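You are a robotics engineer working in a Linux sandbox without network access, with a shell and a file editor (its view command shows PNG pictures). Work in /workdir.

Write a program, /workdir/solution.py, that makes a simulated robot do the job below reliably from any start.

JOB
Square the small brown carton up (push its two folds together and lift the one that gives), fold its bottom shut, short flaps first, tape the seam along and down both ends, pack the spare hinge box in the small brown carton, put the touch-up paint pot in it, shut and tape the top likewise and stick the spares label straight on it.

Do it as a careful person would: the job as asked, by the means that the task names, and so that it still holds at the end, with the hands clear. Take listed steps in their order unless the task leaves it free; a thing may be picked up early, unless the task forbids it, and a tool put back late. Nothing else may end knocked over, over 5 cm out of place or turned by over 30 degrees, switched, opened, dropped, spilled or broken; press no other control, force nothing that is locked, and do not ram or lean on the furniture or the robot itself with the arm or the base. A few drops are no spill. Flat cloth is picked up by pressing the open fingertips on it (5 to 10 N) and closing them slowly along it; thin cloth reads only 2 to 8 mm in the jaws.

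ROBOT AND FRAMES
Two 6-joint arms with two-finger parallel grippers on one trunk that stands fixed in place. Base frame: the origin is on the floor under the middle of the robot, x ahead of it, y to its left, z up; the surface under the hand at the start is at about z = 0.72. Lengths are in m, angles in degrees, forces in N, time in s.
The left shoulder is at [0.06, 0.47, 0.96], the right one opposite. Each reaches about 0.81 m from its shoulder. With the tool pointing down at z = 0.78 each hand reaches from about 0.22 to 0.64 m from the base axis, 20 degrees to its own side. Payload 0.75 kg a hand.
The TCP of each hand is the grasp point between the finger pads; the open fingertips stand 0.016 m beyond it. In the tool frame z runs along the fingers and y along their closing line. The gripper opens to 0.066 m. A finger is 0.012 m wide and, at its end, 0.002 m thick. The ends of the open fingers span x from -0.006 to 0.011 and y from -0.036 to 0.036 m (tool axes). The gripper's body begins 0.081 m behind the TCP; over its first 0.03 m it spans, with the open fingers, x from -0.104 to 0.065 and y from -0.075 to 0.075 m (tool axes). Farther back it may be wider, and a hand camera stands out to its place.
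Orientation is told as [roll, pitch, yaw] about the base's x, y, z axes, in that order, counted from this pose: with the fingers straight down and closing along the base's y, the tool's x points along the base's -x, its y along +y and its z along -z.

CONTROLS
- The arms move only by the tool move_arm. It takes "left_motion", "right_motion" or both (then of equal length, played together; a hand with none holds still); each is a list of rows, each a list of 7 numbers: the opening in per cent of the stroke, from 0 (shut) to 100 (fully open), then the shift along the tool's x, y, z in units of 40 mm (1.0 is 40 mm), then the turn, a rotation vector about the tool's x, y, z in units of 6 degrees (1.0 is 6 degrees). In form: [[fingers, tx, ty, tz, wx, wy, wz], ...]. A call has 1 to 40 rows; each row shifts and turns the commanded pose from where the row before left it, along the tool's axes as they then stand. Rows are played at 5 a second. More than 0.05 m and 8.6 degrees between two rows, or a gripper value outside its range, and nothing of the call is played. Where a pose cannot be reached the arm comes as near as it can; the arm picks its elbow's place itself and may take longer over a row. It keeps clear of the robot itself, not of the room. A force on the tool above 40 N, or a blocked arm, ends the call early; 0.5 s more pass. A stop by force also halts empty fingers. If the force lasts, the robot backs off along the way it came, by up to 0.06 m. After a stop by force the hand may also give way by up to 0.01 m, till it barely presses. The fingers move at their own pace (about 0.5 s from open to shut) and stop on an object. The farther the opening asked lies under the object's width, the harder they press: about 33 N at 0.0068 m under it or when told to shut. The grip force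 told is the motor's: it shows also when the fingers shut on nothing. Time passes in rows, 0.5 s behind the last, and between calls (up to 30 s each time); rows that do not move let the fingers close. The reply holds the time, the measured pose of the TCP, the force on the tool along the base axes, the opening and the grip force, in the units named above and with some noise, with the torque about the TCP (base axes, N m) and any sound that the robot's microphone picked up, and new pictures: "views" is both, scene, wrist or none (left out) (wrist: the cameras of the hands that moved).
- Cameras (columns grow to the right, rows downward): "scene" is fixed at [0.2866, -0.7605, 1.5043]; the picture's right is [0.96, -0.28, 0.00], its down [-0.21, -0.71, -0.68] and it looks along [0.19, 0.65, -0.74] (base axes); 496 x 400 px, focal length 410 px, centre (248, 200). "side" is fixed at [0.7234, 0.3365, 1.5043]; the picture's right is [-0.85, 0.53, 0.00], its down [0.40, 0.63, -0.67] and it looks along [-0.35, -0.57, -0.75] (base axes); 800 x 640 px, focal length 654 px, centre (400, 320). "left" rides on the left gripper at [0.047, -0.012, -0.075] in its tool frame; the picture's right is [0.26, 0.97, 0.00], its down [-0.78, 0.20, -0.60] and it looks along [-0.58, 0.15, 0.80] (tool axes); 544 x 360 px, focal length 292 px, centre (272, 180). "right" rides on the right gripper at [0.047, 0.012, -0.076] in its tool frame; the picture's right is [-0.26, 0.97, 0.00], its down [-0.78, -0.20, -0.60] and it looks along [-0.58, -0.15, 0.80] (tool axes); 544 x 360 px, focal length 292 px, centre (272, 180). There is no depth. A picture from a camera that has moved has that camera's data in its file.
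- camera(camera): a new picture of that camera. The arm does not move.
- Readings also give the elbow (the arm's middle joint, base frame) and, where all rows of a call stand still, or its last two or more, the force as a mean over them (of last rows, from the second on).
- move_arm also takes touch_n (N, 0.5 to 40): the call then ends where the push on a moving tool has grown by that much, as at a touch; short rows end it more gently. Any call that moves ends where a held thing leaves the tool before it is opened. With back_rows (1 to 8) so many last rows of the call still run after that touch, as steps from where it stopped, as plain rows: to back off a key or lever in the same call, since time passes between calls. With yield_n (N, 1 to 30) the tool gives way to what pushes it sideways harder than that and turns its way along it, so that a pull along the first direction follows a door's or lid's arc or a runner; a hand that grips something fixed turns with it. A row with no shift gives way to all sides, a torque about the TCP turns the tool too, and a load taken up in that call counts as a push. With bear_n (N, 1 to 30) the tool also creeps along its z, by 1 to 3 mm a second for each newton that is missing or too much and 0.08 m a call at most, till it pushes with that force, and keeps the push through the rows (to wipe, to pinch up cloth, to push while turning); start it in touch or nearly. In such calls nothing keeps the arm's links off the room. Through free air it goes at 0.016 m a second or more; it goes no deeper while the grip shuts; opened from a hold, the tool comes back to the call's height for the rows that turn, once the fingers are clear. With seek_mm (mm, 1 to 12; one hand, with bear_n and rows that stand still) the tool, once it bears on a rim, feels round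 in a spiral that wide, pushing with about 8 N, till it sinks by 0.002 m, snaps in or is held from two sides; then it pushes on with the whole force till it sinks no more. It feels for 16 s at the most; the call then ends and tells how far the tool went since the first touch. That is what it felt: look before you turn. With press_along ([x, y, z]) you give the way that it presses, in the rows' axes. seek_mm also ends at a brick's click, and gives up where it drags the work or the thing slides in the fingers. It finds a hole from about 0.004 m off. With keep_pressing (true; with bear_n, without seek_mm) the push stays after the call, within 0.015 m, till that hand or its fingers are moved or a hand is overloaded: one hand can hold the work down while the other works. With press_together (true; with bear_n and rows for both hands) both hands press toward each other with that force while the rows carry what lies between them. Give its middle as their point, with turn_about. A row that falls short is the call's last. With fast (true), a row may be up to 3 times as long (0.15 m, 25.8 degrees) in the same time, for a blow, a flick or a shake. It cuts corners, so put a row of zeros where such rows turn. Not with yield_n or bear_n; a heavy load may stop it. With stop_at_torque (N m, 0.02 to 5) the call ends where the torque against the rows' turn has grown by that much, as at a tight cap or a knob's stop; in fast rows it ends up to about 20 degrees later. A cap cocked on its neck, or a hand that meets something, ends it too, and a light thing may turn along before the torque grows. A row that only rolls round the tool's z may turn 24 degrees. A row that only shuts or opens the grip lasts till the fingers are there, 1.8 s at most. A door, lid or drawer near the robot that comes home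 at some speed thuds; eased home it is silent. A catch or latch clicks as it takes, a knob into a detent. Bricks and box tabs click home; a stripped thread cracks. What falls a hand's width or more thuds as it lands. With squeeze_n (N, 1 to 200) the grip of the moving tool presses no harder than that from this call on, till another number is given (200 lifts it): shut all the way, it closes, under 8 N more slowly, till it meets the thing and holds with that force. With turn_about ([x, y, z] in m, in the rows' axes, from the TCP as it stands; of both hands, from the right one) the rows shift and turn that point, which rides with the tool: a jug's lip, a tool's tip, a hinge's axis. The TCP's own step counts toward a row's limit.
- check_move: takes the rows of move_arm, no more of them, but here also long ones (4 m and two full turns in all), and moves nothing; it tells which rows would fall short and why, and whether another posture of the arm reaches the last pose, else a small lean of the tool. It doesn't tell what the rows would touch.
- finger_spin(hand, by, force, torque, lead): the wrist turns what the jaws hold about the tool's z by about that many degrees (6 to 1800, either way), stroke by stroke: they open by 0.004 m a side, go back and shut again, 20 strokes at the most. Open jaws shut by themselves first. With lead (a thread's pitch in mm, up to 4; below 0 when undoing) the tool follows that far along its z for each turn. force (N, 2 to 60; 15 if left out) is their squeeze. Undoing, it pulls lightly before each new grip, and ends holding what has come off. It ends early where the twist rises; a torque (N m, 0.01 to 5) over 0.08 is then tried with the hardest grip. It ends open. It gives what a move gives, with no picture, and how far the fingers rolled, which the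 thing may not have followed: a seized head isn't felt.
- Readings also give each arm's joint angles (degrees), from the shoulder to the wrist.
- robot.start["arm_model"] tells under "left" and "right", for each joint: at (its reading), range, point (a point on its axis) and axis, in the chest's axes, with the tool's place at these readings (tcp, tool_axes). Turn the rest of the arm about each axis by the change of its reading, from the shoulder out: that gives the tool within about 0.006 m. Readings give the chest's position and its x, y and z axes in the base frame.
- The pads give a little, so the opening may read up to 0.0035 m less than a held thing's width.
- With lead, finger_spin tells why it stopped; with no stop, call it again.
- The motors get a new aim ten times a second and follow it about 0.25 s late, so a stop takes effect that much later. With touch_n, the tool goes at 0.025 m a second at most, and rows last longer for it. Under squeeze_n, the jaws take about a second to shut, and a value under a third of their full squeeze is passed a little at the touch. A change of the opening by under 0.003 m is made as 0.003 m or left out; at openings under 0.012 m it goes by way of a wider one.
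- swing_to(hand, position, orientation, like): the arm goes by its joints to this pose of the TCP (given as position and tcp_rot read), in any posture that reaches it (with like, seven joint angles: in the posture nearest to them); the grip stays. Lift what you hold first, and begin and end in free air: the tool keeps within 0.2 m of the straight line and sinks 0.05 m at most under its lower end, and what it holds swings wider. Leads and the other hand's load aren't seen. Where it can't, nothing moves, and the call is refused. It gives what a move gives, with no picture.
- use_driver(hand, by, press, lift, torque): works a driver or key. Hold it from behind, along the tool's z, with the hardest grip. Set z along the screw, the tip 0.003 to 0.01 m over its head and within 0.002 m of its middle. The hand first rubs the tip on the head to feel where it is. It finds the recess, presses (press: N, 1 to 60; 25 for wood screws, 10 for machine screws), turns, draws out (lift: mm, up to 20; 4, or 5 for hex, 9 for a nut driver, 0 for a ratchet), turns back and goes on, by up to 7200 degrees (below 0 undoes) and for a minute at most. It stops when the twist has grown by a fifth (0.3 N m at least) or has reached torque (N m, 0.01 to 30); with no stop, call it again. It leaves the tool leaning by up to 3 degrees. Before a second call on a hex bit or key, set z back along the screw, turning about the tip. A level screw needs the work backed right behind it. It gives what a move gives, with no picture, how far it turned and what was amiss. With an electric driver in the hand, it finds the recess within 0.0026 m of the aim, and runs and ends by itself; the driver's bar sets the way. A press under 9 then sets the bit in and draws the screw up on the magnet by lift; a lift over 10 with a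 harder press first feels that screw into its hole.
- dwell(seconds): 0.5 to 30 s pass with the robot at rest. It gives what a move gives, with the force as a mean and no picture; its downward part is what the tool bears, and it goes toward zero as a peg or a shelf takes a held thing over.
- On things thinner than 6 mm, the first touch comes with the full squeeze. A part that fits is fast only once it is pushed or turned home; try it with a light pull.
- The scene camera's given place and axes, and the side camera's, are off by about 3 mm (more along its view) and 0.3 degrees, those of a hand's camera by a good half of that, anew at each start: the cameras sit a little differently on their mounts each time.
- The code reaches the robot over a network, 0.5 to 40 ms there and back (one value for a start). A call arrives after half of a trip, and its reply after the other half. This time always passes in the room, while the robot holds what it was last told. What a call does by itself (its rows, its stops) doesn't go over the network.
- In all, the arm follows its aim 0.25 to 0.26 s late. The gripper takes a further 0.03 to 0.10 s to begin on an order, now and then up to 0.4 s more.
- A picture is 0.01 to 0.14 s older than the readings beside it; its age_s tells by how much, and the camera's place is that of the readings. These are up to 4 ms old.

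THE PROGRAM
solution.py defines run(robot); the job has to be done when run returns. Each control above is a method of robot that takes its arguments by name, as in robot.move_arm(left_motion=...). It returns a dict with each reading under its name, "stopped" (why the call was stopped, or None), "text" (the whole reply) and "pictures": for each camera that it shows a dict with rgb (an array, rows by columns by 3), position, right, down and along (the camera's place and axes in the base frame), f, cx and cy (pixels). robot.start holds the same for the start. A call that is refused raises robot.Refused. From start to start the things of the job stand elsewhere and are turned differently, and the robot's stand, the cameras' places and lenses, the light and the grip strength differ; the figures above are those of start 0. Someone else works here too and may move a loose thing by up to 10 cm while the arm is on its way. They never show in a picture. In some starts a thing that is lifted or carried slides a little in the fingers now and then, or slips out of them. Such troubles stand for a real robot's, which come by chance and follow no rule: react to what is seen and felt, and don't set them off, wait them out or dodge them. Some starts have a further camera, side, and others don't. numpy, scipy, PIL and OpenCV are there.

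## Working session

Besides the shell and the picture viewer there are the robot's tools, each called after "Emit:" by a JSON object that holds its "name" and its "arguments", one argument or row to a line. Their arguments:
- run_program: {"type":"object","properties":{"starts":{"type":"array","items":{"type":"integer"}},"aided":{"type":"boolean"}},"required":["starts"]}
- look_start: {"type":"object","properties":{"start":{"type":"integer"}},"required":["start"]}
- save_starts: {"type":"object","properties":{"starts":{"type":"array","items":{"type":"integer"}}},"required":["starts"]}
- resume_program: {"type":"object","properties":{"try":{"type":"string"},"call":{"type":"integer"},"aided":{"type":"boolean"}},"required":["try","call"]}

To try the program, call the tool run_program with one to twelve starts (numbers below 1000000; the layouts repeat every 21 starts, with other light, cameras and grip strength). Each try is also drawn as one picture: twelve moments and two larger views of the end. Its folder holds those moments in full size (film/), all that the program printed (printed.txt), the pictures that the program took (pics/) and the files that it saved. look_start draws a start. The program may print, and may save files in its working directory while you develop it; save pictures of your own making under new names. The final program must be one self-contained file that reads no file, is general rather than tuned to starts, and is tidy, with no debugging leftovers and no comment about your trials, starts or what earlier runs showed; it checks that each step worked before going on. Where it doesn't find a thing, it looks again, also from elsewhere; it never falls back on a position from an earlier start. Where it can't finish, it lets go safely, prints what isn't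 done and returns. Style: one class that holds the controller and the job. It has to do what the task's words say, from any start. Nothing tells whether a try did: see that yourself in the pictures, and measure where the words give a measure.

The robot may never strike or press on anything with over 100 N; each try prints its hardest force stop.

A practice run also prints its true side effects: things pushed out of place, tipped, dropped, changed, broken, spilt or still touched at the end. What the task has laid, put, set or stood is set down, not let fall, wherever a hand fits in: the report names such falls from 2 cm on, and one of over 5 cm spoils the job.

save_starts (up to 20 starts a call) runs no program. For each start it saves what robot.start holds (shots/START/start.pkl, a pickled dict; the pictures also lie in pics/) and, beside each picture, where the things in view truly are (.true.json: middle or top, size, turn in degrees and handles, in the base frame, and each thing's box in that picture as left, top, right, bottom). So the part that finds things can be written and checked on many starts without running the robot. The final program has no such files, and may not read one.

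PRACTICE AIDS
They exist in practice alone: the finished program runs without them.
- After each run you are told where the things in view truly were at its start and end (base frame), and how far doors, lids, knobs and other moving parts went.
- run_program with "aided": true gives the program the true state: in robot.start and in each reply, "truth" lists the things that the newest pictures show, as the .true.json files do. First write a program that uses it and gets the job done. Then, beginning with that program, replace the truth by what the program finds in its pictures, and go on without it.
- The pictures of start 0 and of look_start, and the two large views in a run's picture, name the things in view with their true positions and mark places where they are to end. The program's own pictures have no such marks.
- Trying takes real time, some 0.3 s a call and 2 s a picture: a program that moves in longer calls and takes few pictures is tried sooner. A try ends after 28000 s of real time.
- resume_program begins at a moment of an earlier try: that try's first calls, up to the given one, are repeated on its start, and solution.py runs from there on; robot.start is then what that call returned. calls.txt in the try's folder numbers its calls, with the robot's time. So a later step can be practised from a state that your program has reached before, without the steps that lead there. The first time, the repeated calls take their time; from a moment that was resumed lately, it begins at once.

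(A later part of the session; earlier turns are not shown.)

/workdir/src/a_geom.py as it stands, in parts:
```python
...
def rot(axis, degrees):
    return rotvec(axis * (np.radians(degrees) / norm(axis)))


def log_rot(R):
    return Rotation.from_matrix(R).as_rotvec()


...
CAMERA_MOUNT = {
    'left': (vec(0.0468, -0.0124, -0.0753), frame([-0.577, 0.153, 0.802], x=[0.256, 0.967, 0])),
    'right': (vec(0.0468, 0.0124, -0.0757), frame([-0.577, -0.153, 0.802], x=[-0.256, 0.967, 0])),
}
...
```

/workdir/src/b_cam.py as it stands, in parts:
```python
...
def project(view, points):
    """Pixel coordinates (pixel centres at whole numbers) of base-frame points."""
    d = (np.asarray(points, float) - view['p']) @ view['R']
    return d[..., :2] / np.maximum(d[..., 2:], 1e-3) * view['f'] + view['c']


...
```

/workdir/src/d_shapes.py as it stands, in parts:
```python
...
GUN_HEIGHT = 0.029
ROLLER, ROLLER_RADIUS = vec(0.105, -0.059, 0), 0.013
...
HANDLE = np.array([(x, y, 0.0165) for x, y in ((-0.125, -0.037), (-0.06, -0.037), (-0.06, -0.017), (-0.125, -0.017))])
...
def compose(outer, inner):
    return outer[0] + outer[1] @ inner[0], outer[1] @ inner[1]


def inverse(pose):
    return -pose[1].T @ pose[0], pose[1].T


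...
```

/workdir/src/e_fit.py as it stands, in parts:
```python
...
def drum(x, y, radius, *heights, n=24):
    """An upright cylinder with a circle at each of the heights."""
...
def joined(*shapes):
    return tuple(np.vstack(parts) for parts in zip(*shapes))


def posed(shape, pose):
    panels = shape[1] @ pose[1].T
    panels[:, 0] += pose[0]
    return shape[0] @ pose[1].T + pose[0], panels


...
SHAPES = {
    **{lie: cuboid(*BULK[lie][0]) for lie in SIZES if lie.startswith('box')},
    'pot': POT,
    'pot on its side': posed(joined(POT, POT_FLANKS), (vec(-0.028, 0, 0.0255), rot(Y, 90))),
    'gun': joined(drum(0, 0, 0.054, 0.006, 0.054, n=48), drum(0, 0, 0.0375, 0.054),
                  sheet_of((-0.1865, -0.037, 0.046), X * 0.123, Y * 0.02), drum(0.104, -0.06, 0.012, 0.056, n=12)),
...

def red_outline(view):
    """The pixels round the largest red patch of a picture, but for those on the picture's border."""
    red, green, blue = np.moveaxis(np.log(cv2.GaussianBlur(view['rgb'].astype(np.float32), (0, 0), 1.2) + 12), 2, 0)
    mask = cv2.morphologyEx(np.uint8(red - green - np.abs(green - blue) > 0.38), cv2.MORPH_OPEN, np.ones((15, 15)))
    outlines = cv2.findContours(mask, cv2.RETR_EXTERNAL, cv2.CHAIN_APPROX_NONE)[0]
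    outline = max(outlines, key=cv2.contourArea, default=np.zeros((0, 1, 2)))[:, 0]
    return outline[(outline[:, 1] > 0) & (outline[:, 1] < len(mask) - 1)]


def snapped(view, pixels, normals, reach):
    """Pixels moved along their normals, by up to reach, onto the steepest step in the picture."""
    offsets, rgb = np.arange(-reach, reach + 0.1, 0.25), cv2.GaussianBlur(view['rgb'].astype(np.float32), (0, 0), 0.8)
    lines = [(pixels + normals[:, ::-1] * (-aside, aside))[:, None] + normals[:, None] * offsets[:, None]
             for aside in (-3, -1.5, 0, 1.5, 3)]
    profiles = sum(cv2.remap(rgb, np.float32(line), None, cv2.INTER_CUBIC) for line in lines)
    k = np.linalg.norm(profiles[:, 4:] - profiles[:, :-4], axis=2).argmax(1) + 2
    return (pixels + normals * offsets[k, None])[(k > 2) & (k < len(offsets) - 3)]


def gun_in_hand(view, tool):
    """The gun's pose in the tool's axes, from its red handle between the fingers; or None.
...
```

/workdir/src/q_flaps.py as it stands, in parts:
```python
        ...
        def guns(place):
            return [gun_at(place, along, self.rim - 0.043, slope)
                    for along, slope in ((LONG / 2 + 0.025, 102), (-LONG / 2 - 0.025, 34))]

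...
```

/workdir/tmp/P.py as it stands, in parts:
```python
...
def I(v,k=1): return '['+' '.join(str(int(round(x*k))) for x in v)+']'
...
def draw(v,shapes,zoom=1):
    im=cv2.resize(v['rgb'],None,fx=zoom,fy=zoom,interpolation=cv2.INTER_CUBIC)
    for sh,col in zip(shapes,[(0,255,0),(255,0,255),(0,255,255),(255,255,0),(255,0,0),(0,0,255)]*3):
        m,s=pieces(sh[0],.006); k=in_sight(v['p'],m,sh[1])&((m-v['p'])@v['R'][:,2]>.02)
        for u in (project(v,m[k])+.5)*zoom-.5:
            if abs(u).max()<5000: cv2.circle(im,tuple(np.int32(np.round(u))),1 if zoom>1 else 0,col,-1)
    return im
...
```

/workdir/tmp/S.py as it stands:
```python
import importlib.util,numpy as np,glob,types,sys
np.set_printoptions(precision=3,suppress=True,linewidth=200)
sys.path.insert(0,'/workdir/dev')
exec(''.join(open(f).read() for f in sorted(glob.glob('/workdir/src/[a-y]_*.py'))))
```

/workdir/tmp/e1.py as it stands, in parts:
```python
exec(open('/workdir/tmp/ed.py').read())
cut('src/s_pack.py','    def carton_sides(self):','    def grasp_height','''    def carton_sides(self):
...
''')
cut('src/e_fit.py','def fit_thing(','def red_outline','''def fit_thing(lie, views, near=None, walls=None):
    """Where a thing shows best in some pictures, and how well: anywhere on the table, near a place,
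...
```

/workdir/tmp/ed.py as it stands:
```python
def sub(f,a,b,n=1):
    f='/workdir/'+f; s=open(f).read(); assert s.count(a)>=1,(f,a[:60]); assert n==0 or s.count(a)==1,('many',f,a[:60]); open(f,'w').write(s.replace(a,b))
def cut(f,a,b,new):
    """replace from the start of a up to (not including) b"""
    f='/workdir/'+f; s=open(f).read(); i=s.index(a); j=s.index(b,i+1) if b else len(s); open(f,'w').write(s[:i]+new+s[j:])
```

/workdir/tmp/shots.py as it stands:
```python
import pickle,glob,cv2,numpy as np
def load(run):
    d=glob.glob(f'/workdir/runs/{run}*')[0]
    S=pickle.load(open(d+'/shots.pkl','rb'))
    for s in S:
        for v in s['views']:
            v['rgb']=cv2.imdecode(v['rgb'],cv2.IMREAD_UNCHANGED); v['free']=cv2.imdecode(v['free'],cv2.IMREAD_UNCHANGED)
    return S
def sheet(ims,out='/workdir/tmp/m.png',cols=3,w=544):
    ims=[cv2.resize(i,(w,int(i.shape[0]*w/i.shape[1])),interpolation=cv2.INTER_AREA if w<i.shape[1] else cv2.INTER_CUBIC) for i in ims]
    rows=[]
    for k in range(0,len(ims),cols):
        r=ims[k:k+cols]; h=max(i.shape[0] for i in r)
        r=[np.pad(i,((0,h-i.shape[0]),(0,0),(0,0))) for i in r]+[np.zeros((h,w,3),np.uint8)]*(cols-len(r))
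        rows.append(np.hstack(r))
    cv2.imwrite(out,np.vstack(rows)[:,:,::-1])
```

View /workdir/tmp/m.png

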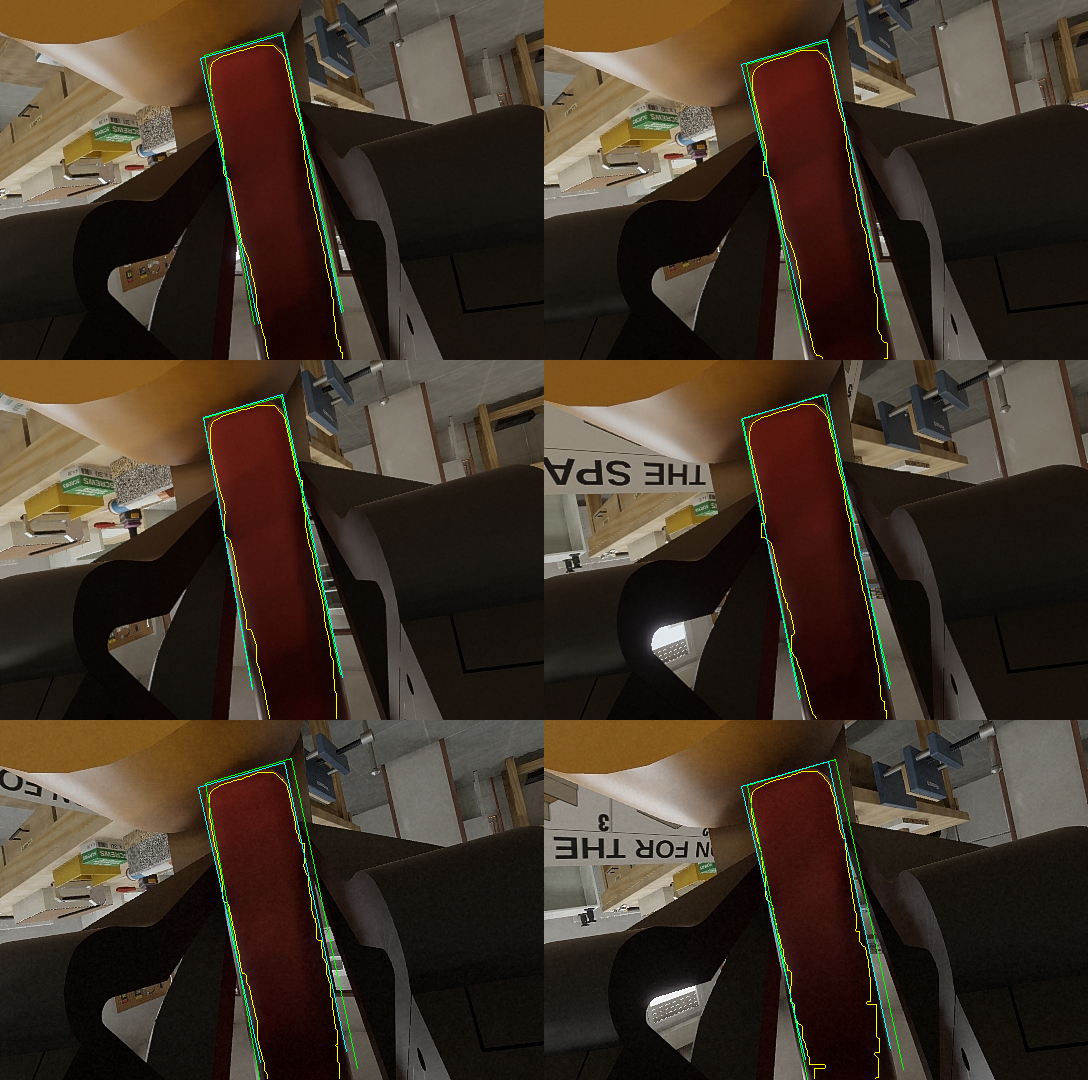

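```bash
cd /workdir; grep -h "gun in hand" runs/07[89]_start*/trace.txt runs/084_start*/trace.txt | awk '{print $8, $13}' | paste - - | column -c 160; cat > tmp/t28.py <<'EOF'
exec(open('/workdir/tmp/P.py').read())
ims=[]
for run,ns in (('084_start1',(226,232)),('084_start7',(211,217)),('084_start16',(444,450))):
  for s in load(run):
    if s['kind']=='gun held' and min(abs(s['n']-n) for n in ns)<3:
        v=s['views'][0]
        sh=[]
        for d in (0,-7):
            h=compose((np.zeros(3),rot(Y,-d)),s['in_hand'])
            sh.append(posed(joined(drum(0,0,.054,-.023,.025,n=96),drum(0,0,.0375,.025,n=48)),compose(s['tool'],h)))
        ims.append(draw(v,sh))
sheet(ims[:6],cols=2,w=544)
EOF
python3 tmp/t28.py
```

```text
bash: column: command not found
```

View /workdir/tmp/m.png

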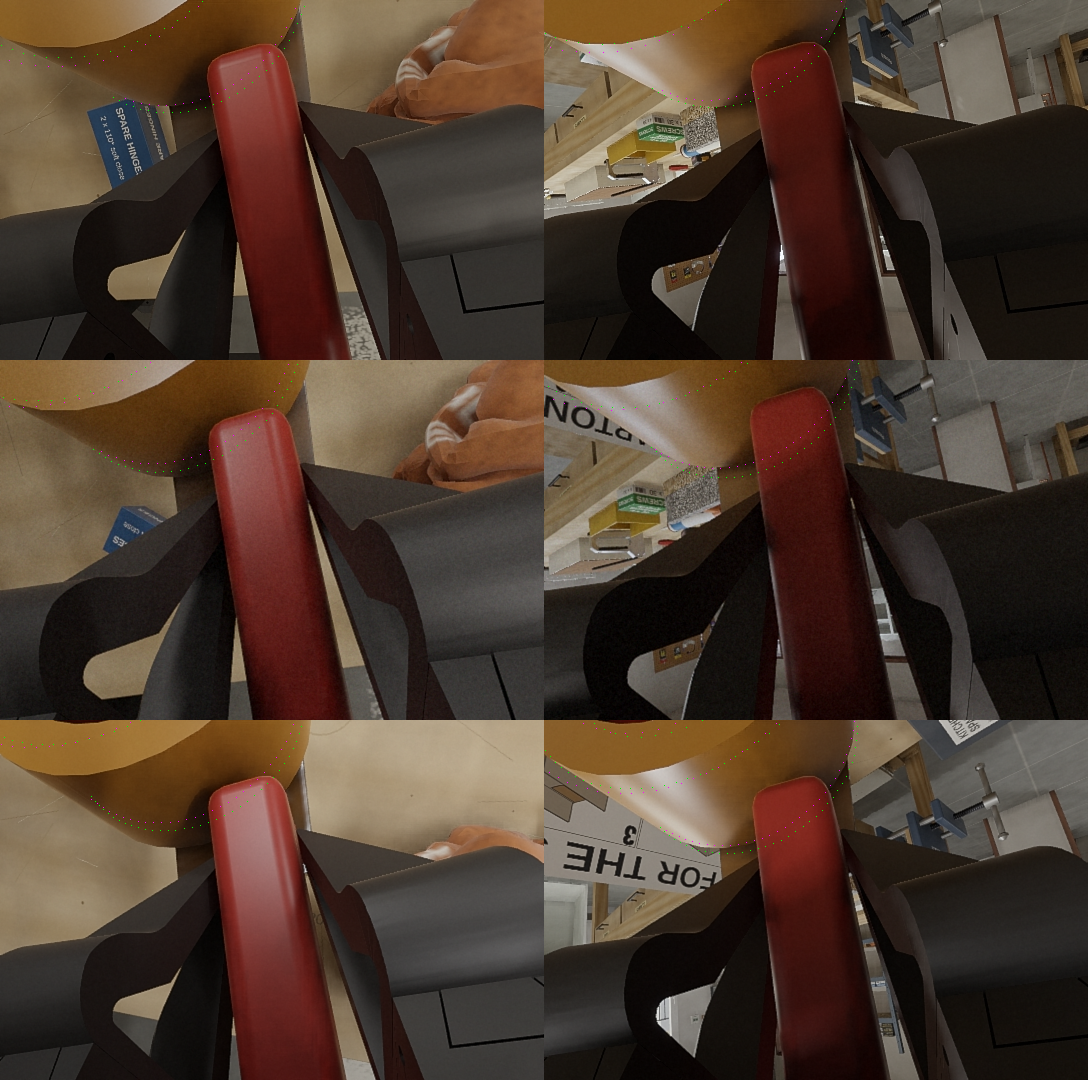

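```bash
cd /workdir; cat > tmp/t29.py <<'EOF'
exec(open('/workdir/tmp/P.py').read())
import glob
ang=lambda h:np.degrees(np.arcsin(h[1][2,0]))
D=[]
for d in sorted(glob.glob('/workdir/runs/07[89]_start*')+glob.glob('/workdir/runs/08[4-9]_start*')):
    run=d.split('/')[-1]
    for s in load(run+''):
        if s['kind']=='gun held' and s['in_hand'] is not None: D.append(dict(run=run,n=s['n'],views=s['views'],tool=s['tool'],h=s['in_hand'],first=s['tool'][1][2,2]<-.5))
pickle.dump(D,open('/workdir/tmp/guns.pkl','wb'))
EOF
sed -i "s#glob.glob(f'/workdir/runs/{run}\*')\[0\]#sorted(glob.glob(f'/workdir/runs/{run}*'),key=len)[0]#" tmp/shots.py; python3 tmp/t29.py; cat > tmp/t30.py <<'EOF'
exec(open('/workdir/tmp/P.py').read())
ang=lambda h:np.degrees(np.arcsin(h[1][2,0]))
D=pickle.load(open('/workdir/tmp/guns.pkl','rb'))
for a,b in zip(D,D[1:]):
    if a['first'] and not b['first'] and a['run']==b['run']:
        ea,eb=[gun_in_hand(s['views'][0],s['tool']) for s in (a,b)]
        rl=lambda h,g:I(h[1].T@(g[0]+g[1]@ROLLER-h[0]-h[1]@ROLLER),1000)
        print(a['run'][4:],f"true {ang(a['h']):.1f} d{ang(b['h'])-ang(a['h']):+.1f} roller",rl(b['h'],a['h']),f"| est {ang(ea)-ang(a['h']):+.1f} {ang(eb)-ang(b['h']):+.1f}",rl(b['h'],ea),rl(b['h'],eb))
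EOF
python3 tmp/t30.py
```

```text
(no output)
```

```bash
cd /workdir; python3 - <<'EOF'
import pickle
D=pickle.load(open('/workdir/tmp/guns.pkl','rb')); print(len(D),[(d['n'],round(d['tool'][1][2,2],2)) for d in D[:8]])
EOF
ls runs | tail -22 | tr '\n' ' '
```

```text
68 [(203, np.float64(-0.88)), (209, np.float64(-0.77)), (194, np.float64(-0.87)), (200, np.float64(-0.76)), (264, np.float64(-0.87)), (270, np.float64(-0.76)), (510, np.float64(-0.87)), (516, np.float64(-0.78))]
077_start0 077_start3 077_start4 078_start0 078_start4 078_start6 079_start10 079_start12 079_start13 079_start14 079_start8 079_start9 080_start8 081_start8 082_start9 083_start0 084_start1 084_start11 084_start15 084_start16 084_start17 084_start7 
```

```bash
cd /workdir; sed -i "s/if a\['first'\] and not b\['first'\] and a\['run'\]==b\['run'\]/if 0<b['n']-a['n']<12 and a['run']==b['run']/" tmp/t30.py; python3 tmp/t30.py
```

```text
start0 true 51.7 d-0.4 roller [-3 3 -2] | est -0.0 -0.1 [-7 2 1] [-1 1 0]
start4 true 51.5 d+0.0 roller [-3 3 1] | est -0.8 -0.9 [-2 0 5] [-1 -1 7]
start4 true 52.2 d+1.1 roller [-5 2 7] | est -1.4 -1.4 [-5 -1 13] [-2 -2 9]
start4 true 53.8 d-1.4 roller [-15 1 -6] | est -1.2 -0.8 [-14 -1 0] [-2 -2 6]
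start6 true 52.7 d-0.5 roller [3 1 5] | est -0.7 -0.2 [-3 -4 6] [1 -2 6]
start6 true 40.2 d-0.5 roller [3 1 6] | est -1.2 -1.8 [-4 -3 8] [2 0 11]
start10 true 40.3 d+1.1 roller [1 0 9] | est -0.3 +0.3 [-4 -1 11] [0 -1 2]
start10 true 39.7 d+1.1 roller [2 1 9] | est -0.1 +0.6 [-3 -1 10] [1 -1 1]
start12 true 50.8 d-0.1 roller [-4 -2 -5] | est -0.8 +0.3 [0 -1 -1] [0 0 -4]
start12 true 51.1 d+0.4 roller [-4 -3 -3] | est +16.3 -0.2 [6 -1 -70] [-1 1 -2]
start13 true 52.1 d-0.9 roller [-4 -6 -6] | est -0.7 -0.4 [-9 -5 -2] [-4 -4 2]
start13 true 50.8 d-0.1 roller [-4 -4 -4] | est +0.1 +0.2 [-6 -1 -2] [-2 0 0]
start14 true 51.6 d-0.8 roller [-5 -1 -6] | est -0.9 -0.0 [-4 -1 1] [-3 0 2]
start14 true 50.3 d-0.6 roller [-6 -2 -5] | est -0.9 +0.1 [-4 -2 1] [-3 -1 2]
start8 true 51.9 d-0.7 roller [-10 3 -14] | est -1.0 +0.2 [-8 4 -5] [-1 2 -6]
start8 true 48.5 d+0.2 roller [-13 3 -10] | est +0.1 -0.1 [-6 4 -6] [-1 1 -5]
start8 true 51.0 d-0.1 roller [-10 1 -13] | est -0.6 -0.1 [-8 2 -5] [-1 -1 -5]
start8 true 49.2 d+0.6 roller [-10 3 -10] | est +0.6 +0.3 [-7 4 -7] [0 2 -7]
start9 true 42.2 d+1.6 roller [2 4 7] | est -0.9 +0.4 [-4 0 13] [1 0 0]
start9 true 42.2 d+1.3 roller [0 3 6] | est -0.9 -1.3 [-6 1 12] [1 0 5]
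start1 true 40.4 d+1.2 roller [-4 0 1] | est -1.1 -7.0 [-3 -1 7] [-2 -1 23]
start1 true 38.1 d+0.2 roller [-5 1 -1] | est -1.1 -8.2 [-5 -1 4] [-1 -1 28]
start1 true 39.6 d+1.5 roller [-4 0 1] | est -0.8 +0.1 [-5 0 6] [0 -1 1]
start1 true 38.3 d-0.5 roller [-4 0 -5] | est -1.3 -0.5 [-5 -3 2] [-1 -3 2]
start11 true 50.2 d+1.2 roller [-9 -3 -3] | est +13.1 +0.1 [6 3 -56] [-3 0 -4]
start11 true 51.2 d-0.6 roller [-8 -1 -8] | est +12.8 +0.4 [6 4 -61] [-2 1 -5]
start15 true 40.9 d+0.1 roller [-5 2 -2] | est -1.5 -7.4 [-1 2 4] [0 2 22]
start15 true 38.0 d+0.3 roller [-4 1 -1] | est -1.0 -6.5 [-1 2 3] [1 1 18]
start16 true 50.8 d-0.2 roller [5 -2 7] | est +0.5 +0.5 [-6 -5 3] [-1 -1 4]
start16 true 50.8 d-0.5 roller [7 -1 6] | est -0.1 +0.5 [-5 -4 4] [-2 -1 6]
start17 true 51.3 d-0.9 roller [-2 -4 -5] | est -0.5 +0.7 [0 -2 -3] [1 0 -3]
start17 true 54.1 d-1.0 roller [-2 -2 -6] | est -1.0 +0.4 [1 -1 -2] [1 1 -2]
start7 true 44.6 d+3.0 roller [-1 5 14] | est -0.6 +0.1 [-6 -1 16] [0 -1 6]
start7 true 52.3 d+2.0 roller [2 3 15] | est +15.0 +0.1 [14 -1 -54] [1 -1 4]
```

```bash
cd /workdir; cat > tmp/t31.py <<'EOF'
exec(open('/workdir/tmp/P.py').read())
ang=lambda h:np.degrees(np.arcsin(h[1][2,0]))
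D=pickle.load(open('/workdir/tmp/guns.pkl','rb')); ims=[]
for s in D:
    v=s['views'][0]; e=gun_in_hand(v,s['tool'])
    if abs(ang(e)-ang(s['h']))>3:
        im=np.uint8(255*(v['rgb']/255)**.5); o=red_outline(v); im[o[::3,1],o[::3,0]]=(255,255,0)
        ims.append(im[:,150:420]); print(s['run'],s['n'])
sheet(ims,cols=4,w=290)
EOF
python3 tmp/t31.py
```

```text
079_start12 435
084_start1 231
084_start1 326
084_start11 206
084_start11 451
084_start15 199
084_start15 434
084_start7 449
```

View /workdir/tmp/m.png

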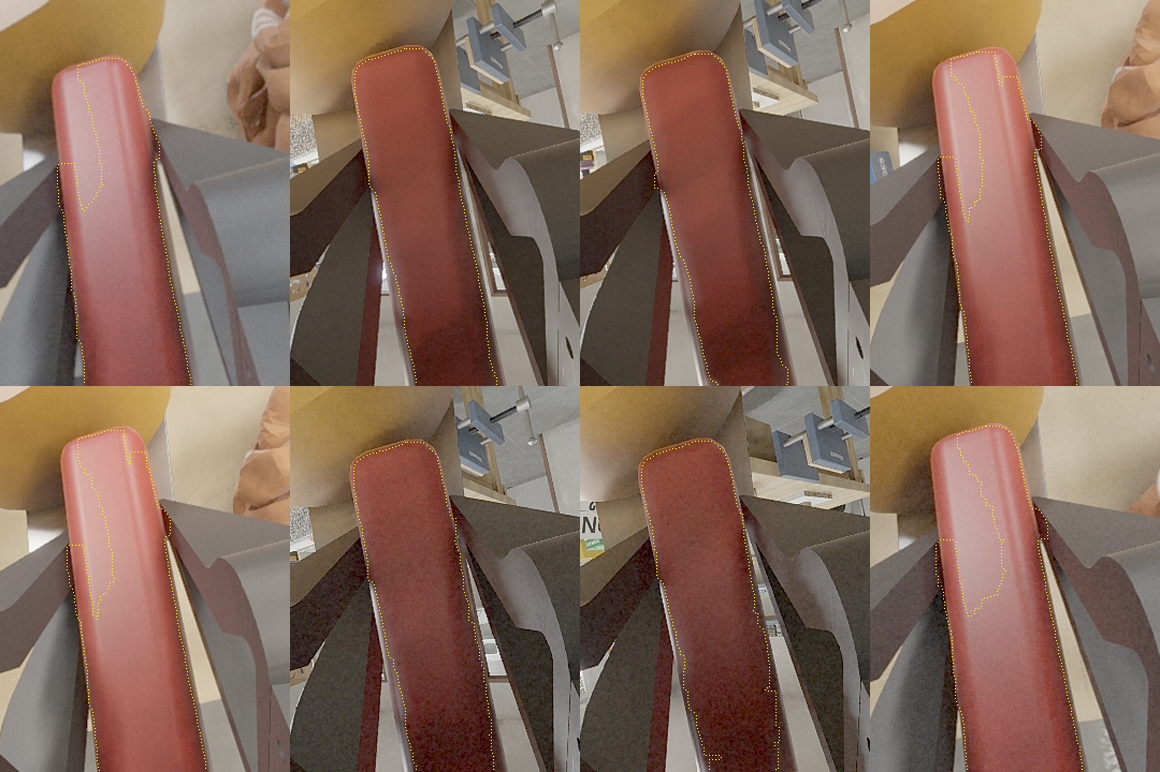

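```bash
cd /workdir; cat > tmp/t32.py <<'EOF'
exec(open('/workdir/tmp/P.py').read())
D=pickle.load(open('/workdir/tmp/guns.pkl','rb')); ims=[]
for s in D:
    if (s['run'],s['n']) in (('084_start1',231),('084_start15',434),('084_start7',455)):
        sh=[posed(SHAPES['gun'],compose(compose(s['tool'],compose((np.zeros(3),rot(Y,-d)),s['h'])),(-Z*GUN_HEIGHT,np.eye(3)))) for d in (0,-7)]
        ims+=[draw(v,sh) for v in s['views'][1:]]
sheet(ims,cols=2,w=520)
EOF
python3 tmp/t32.py
```

```text
(no output)
```

View /workdir/tmp/m.png

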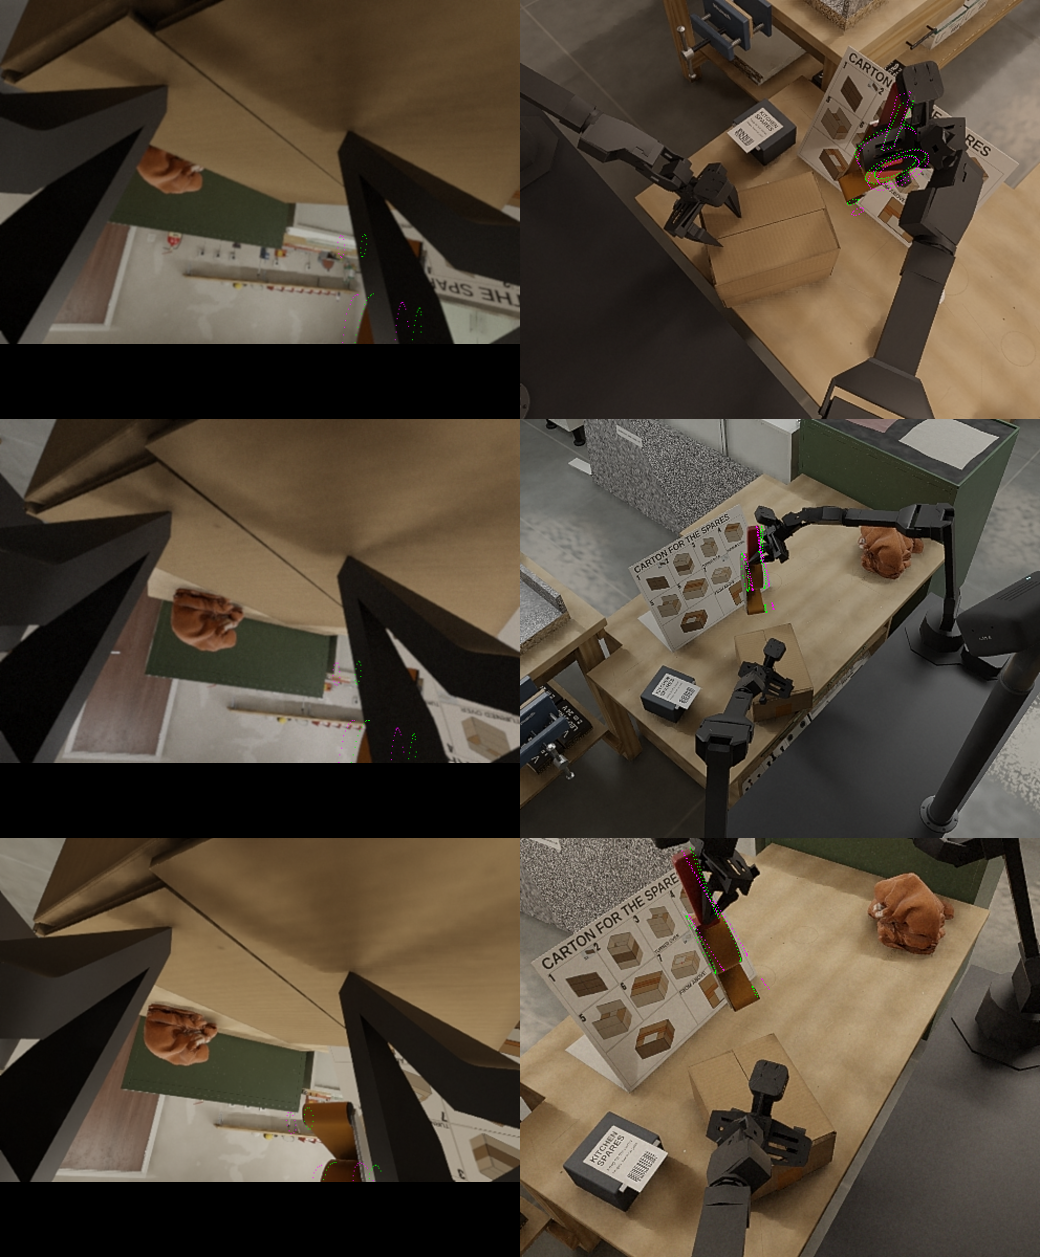

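```bash
cd /workdir; cat > tmp/e2.py <<'EOF'
exec(open('/workdir/tmp/ed.py').read())
cut('src/e_fit.py','def red_outline(view):','def snapped','''def red_outline(view):
    """The pixels round the largest red patch of a picture, but for those on the picture's border or round a highlight."""
    red, green, blue = np.moveaxis(np.log(cv2.GaussianBlur(view['rgb'].astype(np.float32), (0, 0), 1.2) + 12), 2, 0)
    mask = cv2.morphologyEx(np.uint8(red - green - np.abs(green - blue) > 0.38), cv2.MORPH_OPEN, np.ones((15, 15)))
    outlines = cv2.findContours(mask, cv2.RETR_EXTERNAL, cv2.CHAIN_APPROX_NONE)[0]
    outline = max(outlines, key=cv2.contourArea, default=np.zeros((1, 1, 2), np.int32))
    hull = cv2.convexHull(outline)
    return np.array([(u, v) for u, v in outline[:, 0].tolist()
                     if 0 < v < len(mask) - 1 and cv2.pointPolygonTest(hull, (u, v), True) < 7]).reshape(-1, 2)


''')
EOF
python3 tmp/e2.py; cat > tmp/t30.py <<'EOF'
exec(open('/workdir/tmp/P.py').read())
ang=lambda h:np.degrees(np.arcsin(h[1][2,0]))
D=pickle.load(open('/workdir/tmp/guns.pkl','rb'))
for a,b in zip(D,D[1:]):
    if 0<b['n']-a['n']<12 and a['run']==b['run']:
        ea,eb=[gun_in_hand(s['views'][0],s['tool']) for s in (a,b)]
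        def px(h):
            p,R=compose(b['tool'],h); return project(b['views'][0],p+HANDLE[1:3]@R.T)
        d=px(eb)-px(ea)
        print(a['run'][4:],f"true {ang(a['h']):.1f} d{ang(b['h'])-ang(a['h']):+.1f}",f"| est {ang(ea)-ang(a['h']):+.1f} {ang(eb)-ang(b['h']):+.1f} d{ang(eb)-ang(ea):+.1f} | px",d.mean(0).round(1),(d[0]-d[1])[0].round(1))
EOF
python3 tmp/t30.py
```

```text
start0 true 51.7 d-0.4 | est -0.0 +0.4 d+0.1 | px [  4.9 -13.6] -3.3
start4 true 51.5 d+0.0 | est -0.8 -1.0 d-0.2 | px [  1.5 -10.3] 0.9
start4 true 52.2 d+1.1 | est -1.4 -1.4 d+1.1 | px [  4.1 -10.2] -1.6
start4 true 53.8 d-1.4 | est -1.3 -0.8 d-0.9 | px [ -6.1 -47.6] -0.9
start6 true 52.7 d-0.5 | est -0.7 -0.3 d-0.1 | px [ -7.4 -10.5] 0.9
start6 true 40.2 d-0.5 | est -1.1 -1.8 d-1.2 | px [-9.1 -6. ] 0.8
start10 true 40.3 d+1.1 | est -0.3 +0.3 d+1.7 | px [ 0.9 -8.1] -5.2
start10 true 39.7 d+1.1 | est -0.1 +0.7 d+1.9 | px [  4.8 -11.1] -2.1
start12 true 50.8 d-0.1 | est -0.7 +0.3 d+1.0 | px [-6.9 -1.9] 0.1
start12 true 51.1 d+0.4 | est -0.5 -0.2 d+0.7 | px [-5.9 -2.6] 0.0
start13 true 52.1 d-0.9 | est -0.7 -0.4 d-0.6 | px [ -7.4 -13.1] 1.2
start13 true 50.8 d-0.1 | est +0.1 +0.2 d+0.0 | px [ -9.6 -16.9] 0.2
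start14 true 51.6 d-0.8 | est -1.0 -0.0 d+0.2 | px [-7.  -7.4] 1.1
start14 true 50.3 d-0.6 | est -1.0 +0.1 d+0.5 | px [-8.4 -7.5] 0.8
start8 true 51.9 d-0.7 | est -1.0 +0.1 d+0.4 | px [  6.  -13.7] 0.5
start8 true 48.5 d+0.2 | est +0.1 -0.1 d-0.0 | px [  6.4 -24.8] 0.0
start8 true 51.0 d-0.1 | est -0.6 -0.1 d+0.4 | px [  6.  -15.1] 1.2
start8 true 49.2 d+0.6 | est +0.6 +0.3 d+0.2 | px [  5.9 -15.6] 1.1
start9 true 42.2 d+1.6 | est -0.9 +0.7 d+3.1 | px [ 2.9 -3.5] -5.6
start9 true 42.2 d+1.3 | est -0.9 -1.3 d+0.9 | px [ 4.3 -2.7] -4.5
start1 true 40.4 d+1.2 | est -1.0 -7.0 d-4.7 | px [ -3.8 -11.8] 3.1
start1 true 38.1 d+0.2 | est -1.1 -7.8 d-6.5 | px [ -5.  -15.5] 4.2
start1 true 39.6 d+1.5 | est -0.7 +0.1 d+2.3 | px [ -0.6 -15.1] 1.3
start1 true 38.3 d-0.5 | est -1.3 -0.7 d+0.0 | px [ -3.4 -22.2] 1.7
start11 true 50.2 d+1.2 | est -0.6 +0.1 d+1.9 | px [ 8.8 -4.8] -1.1
start11 true 51.2 d-0.6 | est -0.5 +0.2 d+0.1 | px [10.  -4.3] 0.0
start15 true 40.9 d+0.1 | est -1.5 -7.4 d-5.8 | px [-0.9 -5.8] 0.7
start15 true 38.0 d+0.3 | est -1.0 -1.1 d+0.1 | px [ 2.6 -0.3] -1.1
start16 true 50.8 d-0.2 | est +0.4 +0.5 d-0.1 | px [-14.1 -11.1] -2.1
start16 true 50.8 d-0.5 | est -0.1 +0.5 d+0.1 | px [-14.6 -12.3] 0.0
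start17 true 51.3 d-0.9 | est -0.5 +0.1 d-0.2 | px [-9.3 -4.4] 1.1
start17 true 54.1 d-1.0 | est -1.0 -0.5 d-0.4 | px [-7.7  0.7] 0.6
start7 true 44.6 d+3.0 | est -0.6 +0.1 d+3.7 | px [ -5.7 -26.2] -1.2
start7 true 52.3 d+2.0 | est -1.3 +0.1 d+3.4 | px [ 1.8 -1.9] -4.6
```

```bash
cd /workdir; cat src/b_cam.py; cat > tmp/t33.py <<'EOF'
exec(open('/workdir/tmp/P.py').read())
D=pickle.load(open('/workdir/tmp/guns.pkl','rb'))
for s in D[::1]:
  if s['run'] in('084_start16','084_start11','078_start4'):
    v=s['views'][0]; p,R=compose(inverse(s['tool']),(v['p'],v['R'])); print(s['run'],s['n'],(p*1000).round(1),np.degrees(log_rot(CAMERA_MOUNT['right'][1].T@R)).round(2),v['q'].round())
EOF
python3 tmp/t33.py; grep -n "def corrected" -A8 src/a_geom.py
```

```text
# ----------------------------------------------------------------- cameras

# The corners of a finger and its mount in the tool's axes, y counted from its pad.
FINGER = np.array([(x, y, z) for xs, ys, z in (((-0.006, 0.008), (0, 0.004), 0.018), ((-0.025, 0.024), (0.003, 0.028), -0.045),
                                               ((-0.02, 0.015), (0.003, 0.05), -0.07)) for x in xs for y in ys])


def project(view, points):
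    """Pixel coordinates (pixel centres at whole numbers) of base-frame points."""
    d = (np.asarray(points, float) - view['p']) @ view['R']
    return d[..., :2] / np.maximum(d[..., 2:], 1e-3) * view['f'] + view['c']


def rays(view, pixels):
    d = (np.asarray(pixels, float) - view['c']) / view['f']
    return np.concatenate([d, np.ones_like(d[..., :1])], -1) @ view['R'].T


def make_view(name, picture, q=None, opening=None):
    """A picture with its camera's data, the joint readings and the mask of what the fingers leave free."""
    rgb = np.ascontiguousarray(picture['rgb'])
    view = dict(name=name, rgb=rgb, q=q, f=picture['f'], c=vec(picture['cx'], picture['cy']) - 0.5,
                p0=np.array(picture['position'], float), R0=frame(picture['along'], x=picture['right']),
                free=np.ones(rgb.shape[:2], np.uint8))
    if name in HANDS:
        view['p'], view['R'] = CAMERA_MOUNT[name]
        for side in (1, -1):
            corners = (FINGER + Y * opening / 2) * vec(1, side, 1)
            cv2.fillConvexPoly(view['free'], cv2.convexHull(np.int32(project(view, corners))), 0)
    view['p'], view['R'] = view['p0'], view['R0']
    return view


def camera_pose(view, error):
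    """A camera's true pose, given its mounting error and, for a hand's camera, the arm's errors."""
    p, R = view['p0'], view['R0']
    if view['q'] is not None:
        p, R = corrected(view['name'], view['q'], error[6:], p, R)
    return p + R @ error[:3] * 1e-3, R @ rotvec(np.radians(error[3:6]))


def features(view):
    if 'features' not in view:
        grey = cv2.cvtColor(view['rgb'], cv2.COLOR_RGB2GRAY)
        grey = cv2.createCLAHE(2.0, (4, 4)).apply(cv2.GaussianBlur(grey, (0, 0), 0.6))
        sift = cv2.SIFT_create(1500, contrastThreshold=0.02, enable_precise_upscale=True)
        points, descriptors = sift.detectAndCompute(grey, view['free'])
        if descriptors is None:
            points, descriptors = [], np.zeros((0, 128), np.float32)
        view['features'] = (np.array([k.pt for k in points]).reshape(-1, 2),
                            np.sqrt(descriptors / (descriptors.sum(1, keepdims=True) + 1e-6)))
    return view['features']


def epipolar_error(a, b, da, db):
    """How far, in pixels, rays da from view a and db from view b miss each other."""
    base = b['p'] - a['p']
    na, nb = np.cross(base, da), np.cross(base, db)
    spread = (np.sum((na @ b['R'][:, :2]) ** 2, -1) / b['f'] ** 2
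              + np.sum((nb @ a['R'][:, :2]) ** 2, -1) / a['f'] ** 2)
    return np.sum(na * db, -1) / np.sqrt(spread + 1e-18)


def match(a, b, gate):
    """Pixel pairs that look alike in two views and lie within gate pixels of each other's epipolar line."""
    (pa, fa), (pb, fb) = features(a), features(b)
    if min(len(pa), len(pb)) < 3:
        return pa[:0], pb[:0]
    distance = np.sqrt(np.maximum(2 - 2 * fa @ fb.T, 0))
    best = distance.argmin(1)
    two = np.partition(distance, 1, axis=1)[:, :2]
    keep = (distance.argmin(0)[best] == np.arange(len(pa))) & (two[:, 0] < 0.85 * two[:, 1]) & (two[:, 0] < 0.5)
    pa, pb = pa[keep], pb[best[keep]]
    keep = np.abs(epipolar_error(a, b, rays(a, pa), rays(b, pb))) < gate
    return pa[keep], pb[keep]
078_start4 194 [ 44.3  12.8 -73.5] [0.25 0.05 0.03] [-28.  -9. 127.  25.  39. 138.]
078_start4 200 [ 46.3  14.  -73.2] [ 0.15  0.03 -0.05] [ 25.  23.  53.  28.  73. -38.]
078_start4 264 [ 44.   12.8 -73.6] [ 0.13  0.03 -0.08] [-27.  -7. 125.  24.  39. 139.]
078_start4 270 [ 46.6  13.9 -73.3] [ 0.13  0.06 -0.  ] [ 26.  24.  51.  28.  74. -38.]
078_start4 510 [ 44.3  12.8 -73.7] [ 0.2   0.04 -0.06] [-27.  -8. 125.  26.  39. 138.]
078_start4 516 [ 46.5  13.6 -73.3] [ 0.15  0.03 -0.02] [ 21.  19.  74.  27.  56. -40.]
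084_start11 206 [ 46.7  11.4 -76.6] [-0.07 -0.05 -0.16] [ -32.   -8.  126. -157.  -36.  -41.]
084_start11 214 [ 46.7  13.5 -76. ] [-0.01 -0.03 -0.03] [ 27.  36.  23.  18.  99. -31.]
084_start11 451 [ 46.8  11.3 -76.7] [-0.05 -0.03 -0.08] [ -31.   -8.  127. -158.  -35.  -39.]
084_start11 458 [ 46.7  13.8 -76.2] [ 0.04 -0.02 -0.06] [ 22.  25.  58.  16.  76. -34.]
084_start16 199 [ 48.1  14.5 -77.4] [0.17 0.14 0.08] [-37.   2. 114.  34.  49. 107.]
084_start16 205 [ 50.1  12.2 -77.9] [ 0.15  0.07 -0.  ] [ 25.  23.  53.  26.  71. -38.]
084_start16 443 [ 48.   14.3 -77.3] [0.22 0.09 0.02] [-36.   2. 114.  32.  49. 108.]
084_start16 449 [ 50.   11.6 -77.9] [0.15 0.08 0.02] [ 23.  18.  78.  28.  51. -42.]
119:def corrected(hand, q, error, p, R):
120-    """The true pose of something on the tool that the motors read as (p, R)."""
121-    (p_read, R_read), (p_true, R_true) = fk(hand, q), fk(hand, q, error)
122-    turn = R_true @ R_read.T
123-    return p_true + turn @ (p - p_read), turn @ R
124-
125-
126-def ik_all(hand, p, R):
127-    """Both wrist postures for a pose (elbow up); none where it is out of reach."""
```

```bash
cd /workdir; cat > tmp/t30.py <<'EOF'
exec(open('/workdir/tmp/P.py').read())
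ang=lambda h:np.degrees(np.arcsin(h[1][2,0]))
D=pickle.load(open('/workdir/tmp/guns.pkl','rb'))
for a,b in zip(D,D[1:]):
    if 0<b['n']-a['n']<12 and a['run']==b['run']:
        ea,eb=[gun_in_hand(s['views'][0],s['tool']) for s in (a,b)]
        def px(s,h):
            p,R=compose(s['tool'],h); return project(s['views'][0],p+HANDLE[1:3]@R.T)
        d=px(b,eb)-px(a,ea)
        print(a['run'][4:],f"true {ang(a['h']):.1f} d{ang(b['h'])-ang(a['h']):+.1f}",f"| est {ang(ea)-ang(a['h']):+.1f} {ang(eb)-ang(b['h']):+.1f} d{ang(eb)-ang(ea):+.1f} | px",d.mean(0).round(1),(d[0]-d[1])[0].round(1))
EOF
python3 tmp/t30.py
```

```text
start0 true 51.7 d-0.4 | est -0.0 +0.4 d+0.1 | px [-2.5 -5.4] -3.9
start4 true 51.5 d+0.0 | est -0.8 -1.0 d-0.2 | px [-0.1  0. ] -0.4
start4 true 52.2 d+1.1 | est -1.4 -1.4 d+1.1 | px [2.8 3. ] -3.4
start4 true 53.8 d-1.4 | est -1.3 -0.8 d-0.9 | px [ -6.9 -37.4] -2.1
start6 true 52.7 d-0.5 | est -0.7 -0.3 d-0.1 | px [-0.4 -3.2] -0.2
start6 true 40.2 d-0.5 | est -1.1 -1.8 d-1.2 | px [-0.7 -0.8] -0.2
start10 true 40.3 d+1.1 | est -0.3 +0.3 d+1.7 | px [ -4.  -11.2] -4.5
start10 true 39.7 d+1.1 | est -0.1 +0.7 d+1.9 | px [ -2.2 -11.6] -1.4
start12 true 50.8 d-0.1 | est -0.7 +0.3 d+1.0 | px [0.4 0.9] -0.4
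start12 true 51.1 d+0.4 | est -0.5 -0.2 d+0.7 | px [ 0.1 -0.1] -0.4
start13 true 52.1 d-0.9 | est -0.7 -0.4 d-0.6 | px [-1.3 -6.8] -0.3
start13 true 50.8 d-0.1 | est +0.1 +0.2 d+0.0 | px [-1.5 -9.8] -0.9
start14 true 51.6 d-0.8 | est -1.0 -0.0 d+0.2 | px [0.5 1.1] -0.3
start14 true 50.3 d-0.6 | est -1.0 +0.1 d+0.5 | px [0.2 0. ] -0.7
start8 true 51.9 d-0.7 | est -1.0 +0.1 d+0.4 | px [-0.8 -3.5] -0.8
start8 true 48.5 d+0.2 | est +0.1 -0.1 d-0.0 | px [ -1.9 -13.1] -1.2
start8 true 51.0 d-0.1 | est -0.6 -0.1 d+0.4 | px [-0.7 -4.3] -0.6
start8 true 49.2 d+0.6 | est +0.6 +0.3 d+0.2 | px [-0.8 -4.4] -0.6
start9 true 42.2 d+1.6 | est -0.9 +0.7 d+3.1 | px [-2.8 -6.2] -4.6
start9 true 42.2 d+1.3 | est -0.9 -1.3 d+0.9 | px [-3.2 -6.5] -4.0
start1 true 40.4 d+1.2 | est -1.0 -7.0 d-4.7 | px [-1.6 -1.5] 1.3
start1 true 38.1 d+0.2 | est -1.1 -7.8 d-6.5 | px [-1.7 -1.5] 2.3
start1 true 39.6 d+1.5 | est -0.7 +0.1 d+2.3 | px [-0.2 -2.3] -1.0
start1 true 38.3 d-0.5 | est -1.3 -0.7 d+0.0 | px [ -2.3 -10.6] -0.5
start11 true 50.2 d+1.2 | est -0.6 +0.1 d+1.9 | px [-0.1 -1.6] -1.3
start11 true 51.2 d-0.6 | est -0.5 +0.2 d+0.1 | px [ 0.  -0.6] -0.4
start15 true 40.9 d+0.1 | est -1.5 -7.4 d-5.8 | px [ -3.8 -10.6] 2.0
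start15 true 38.0 d+0.3 | est -1.0 -1.1 d+0.1 | px [-1.  -4.9] -0.1
start16 true 50.8 d-0.2 | est +0.4 +0.5 d-0.1 | px [-2.2 -6.3] -2.9
start16 true 50.8 d-0.5 | est -0.1 +0.5 d+0.1 | px [-1.3 -8.1] -0.8
start17 true 51.3 d-0.9 | est -0.5 +0.1 d-0.2 | px [ 0.2 -2. ] 0.8
start17 true 54.1 d-1.0 | est -1.0 -0.5 d-0.4 | px [0.4 2. ] 0.3
start7 true 44.6 d+3.0 | est -0.6 +0.1 d+3.7 | px [ -3.2 -20.7] -2.5
start7 true 52.3 d+2.0 | est -1.3 +0.1 d+3.4 | px [3.6 5.6] -5.8
```

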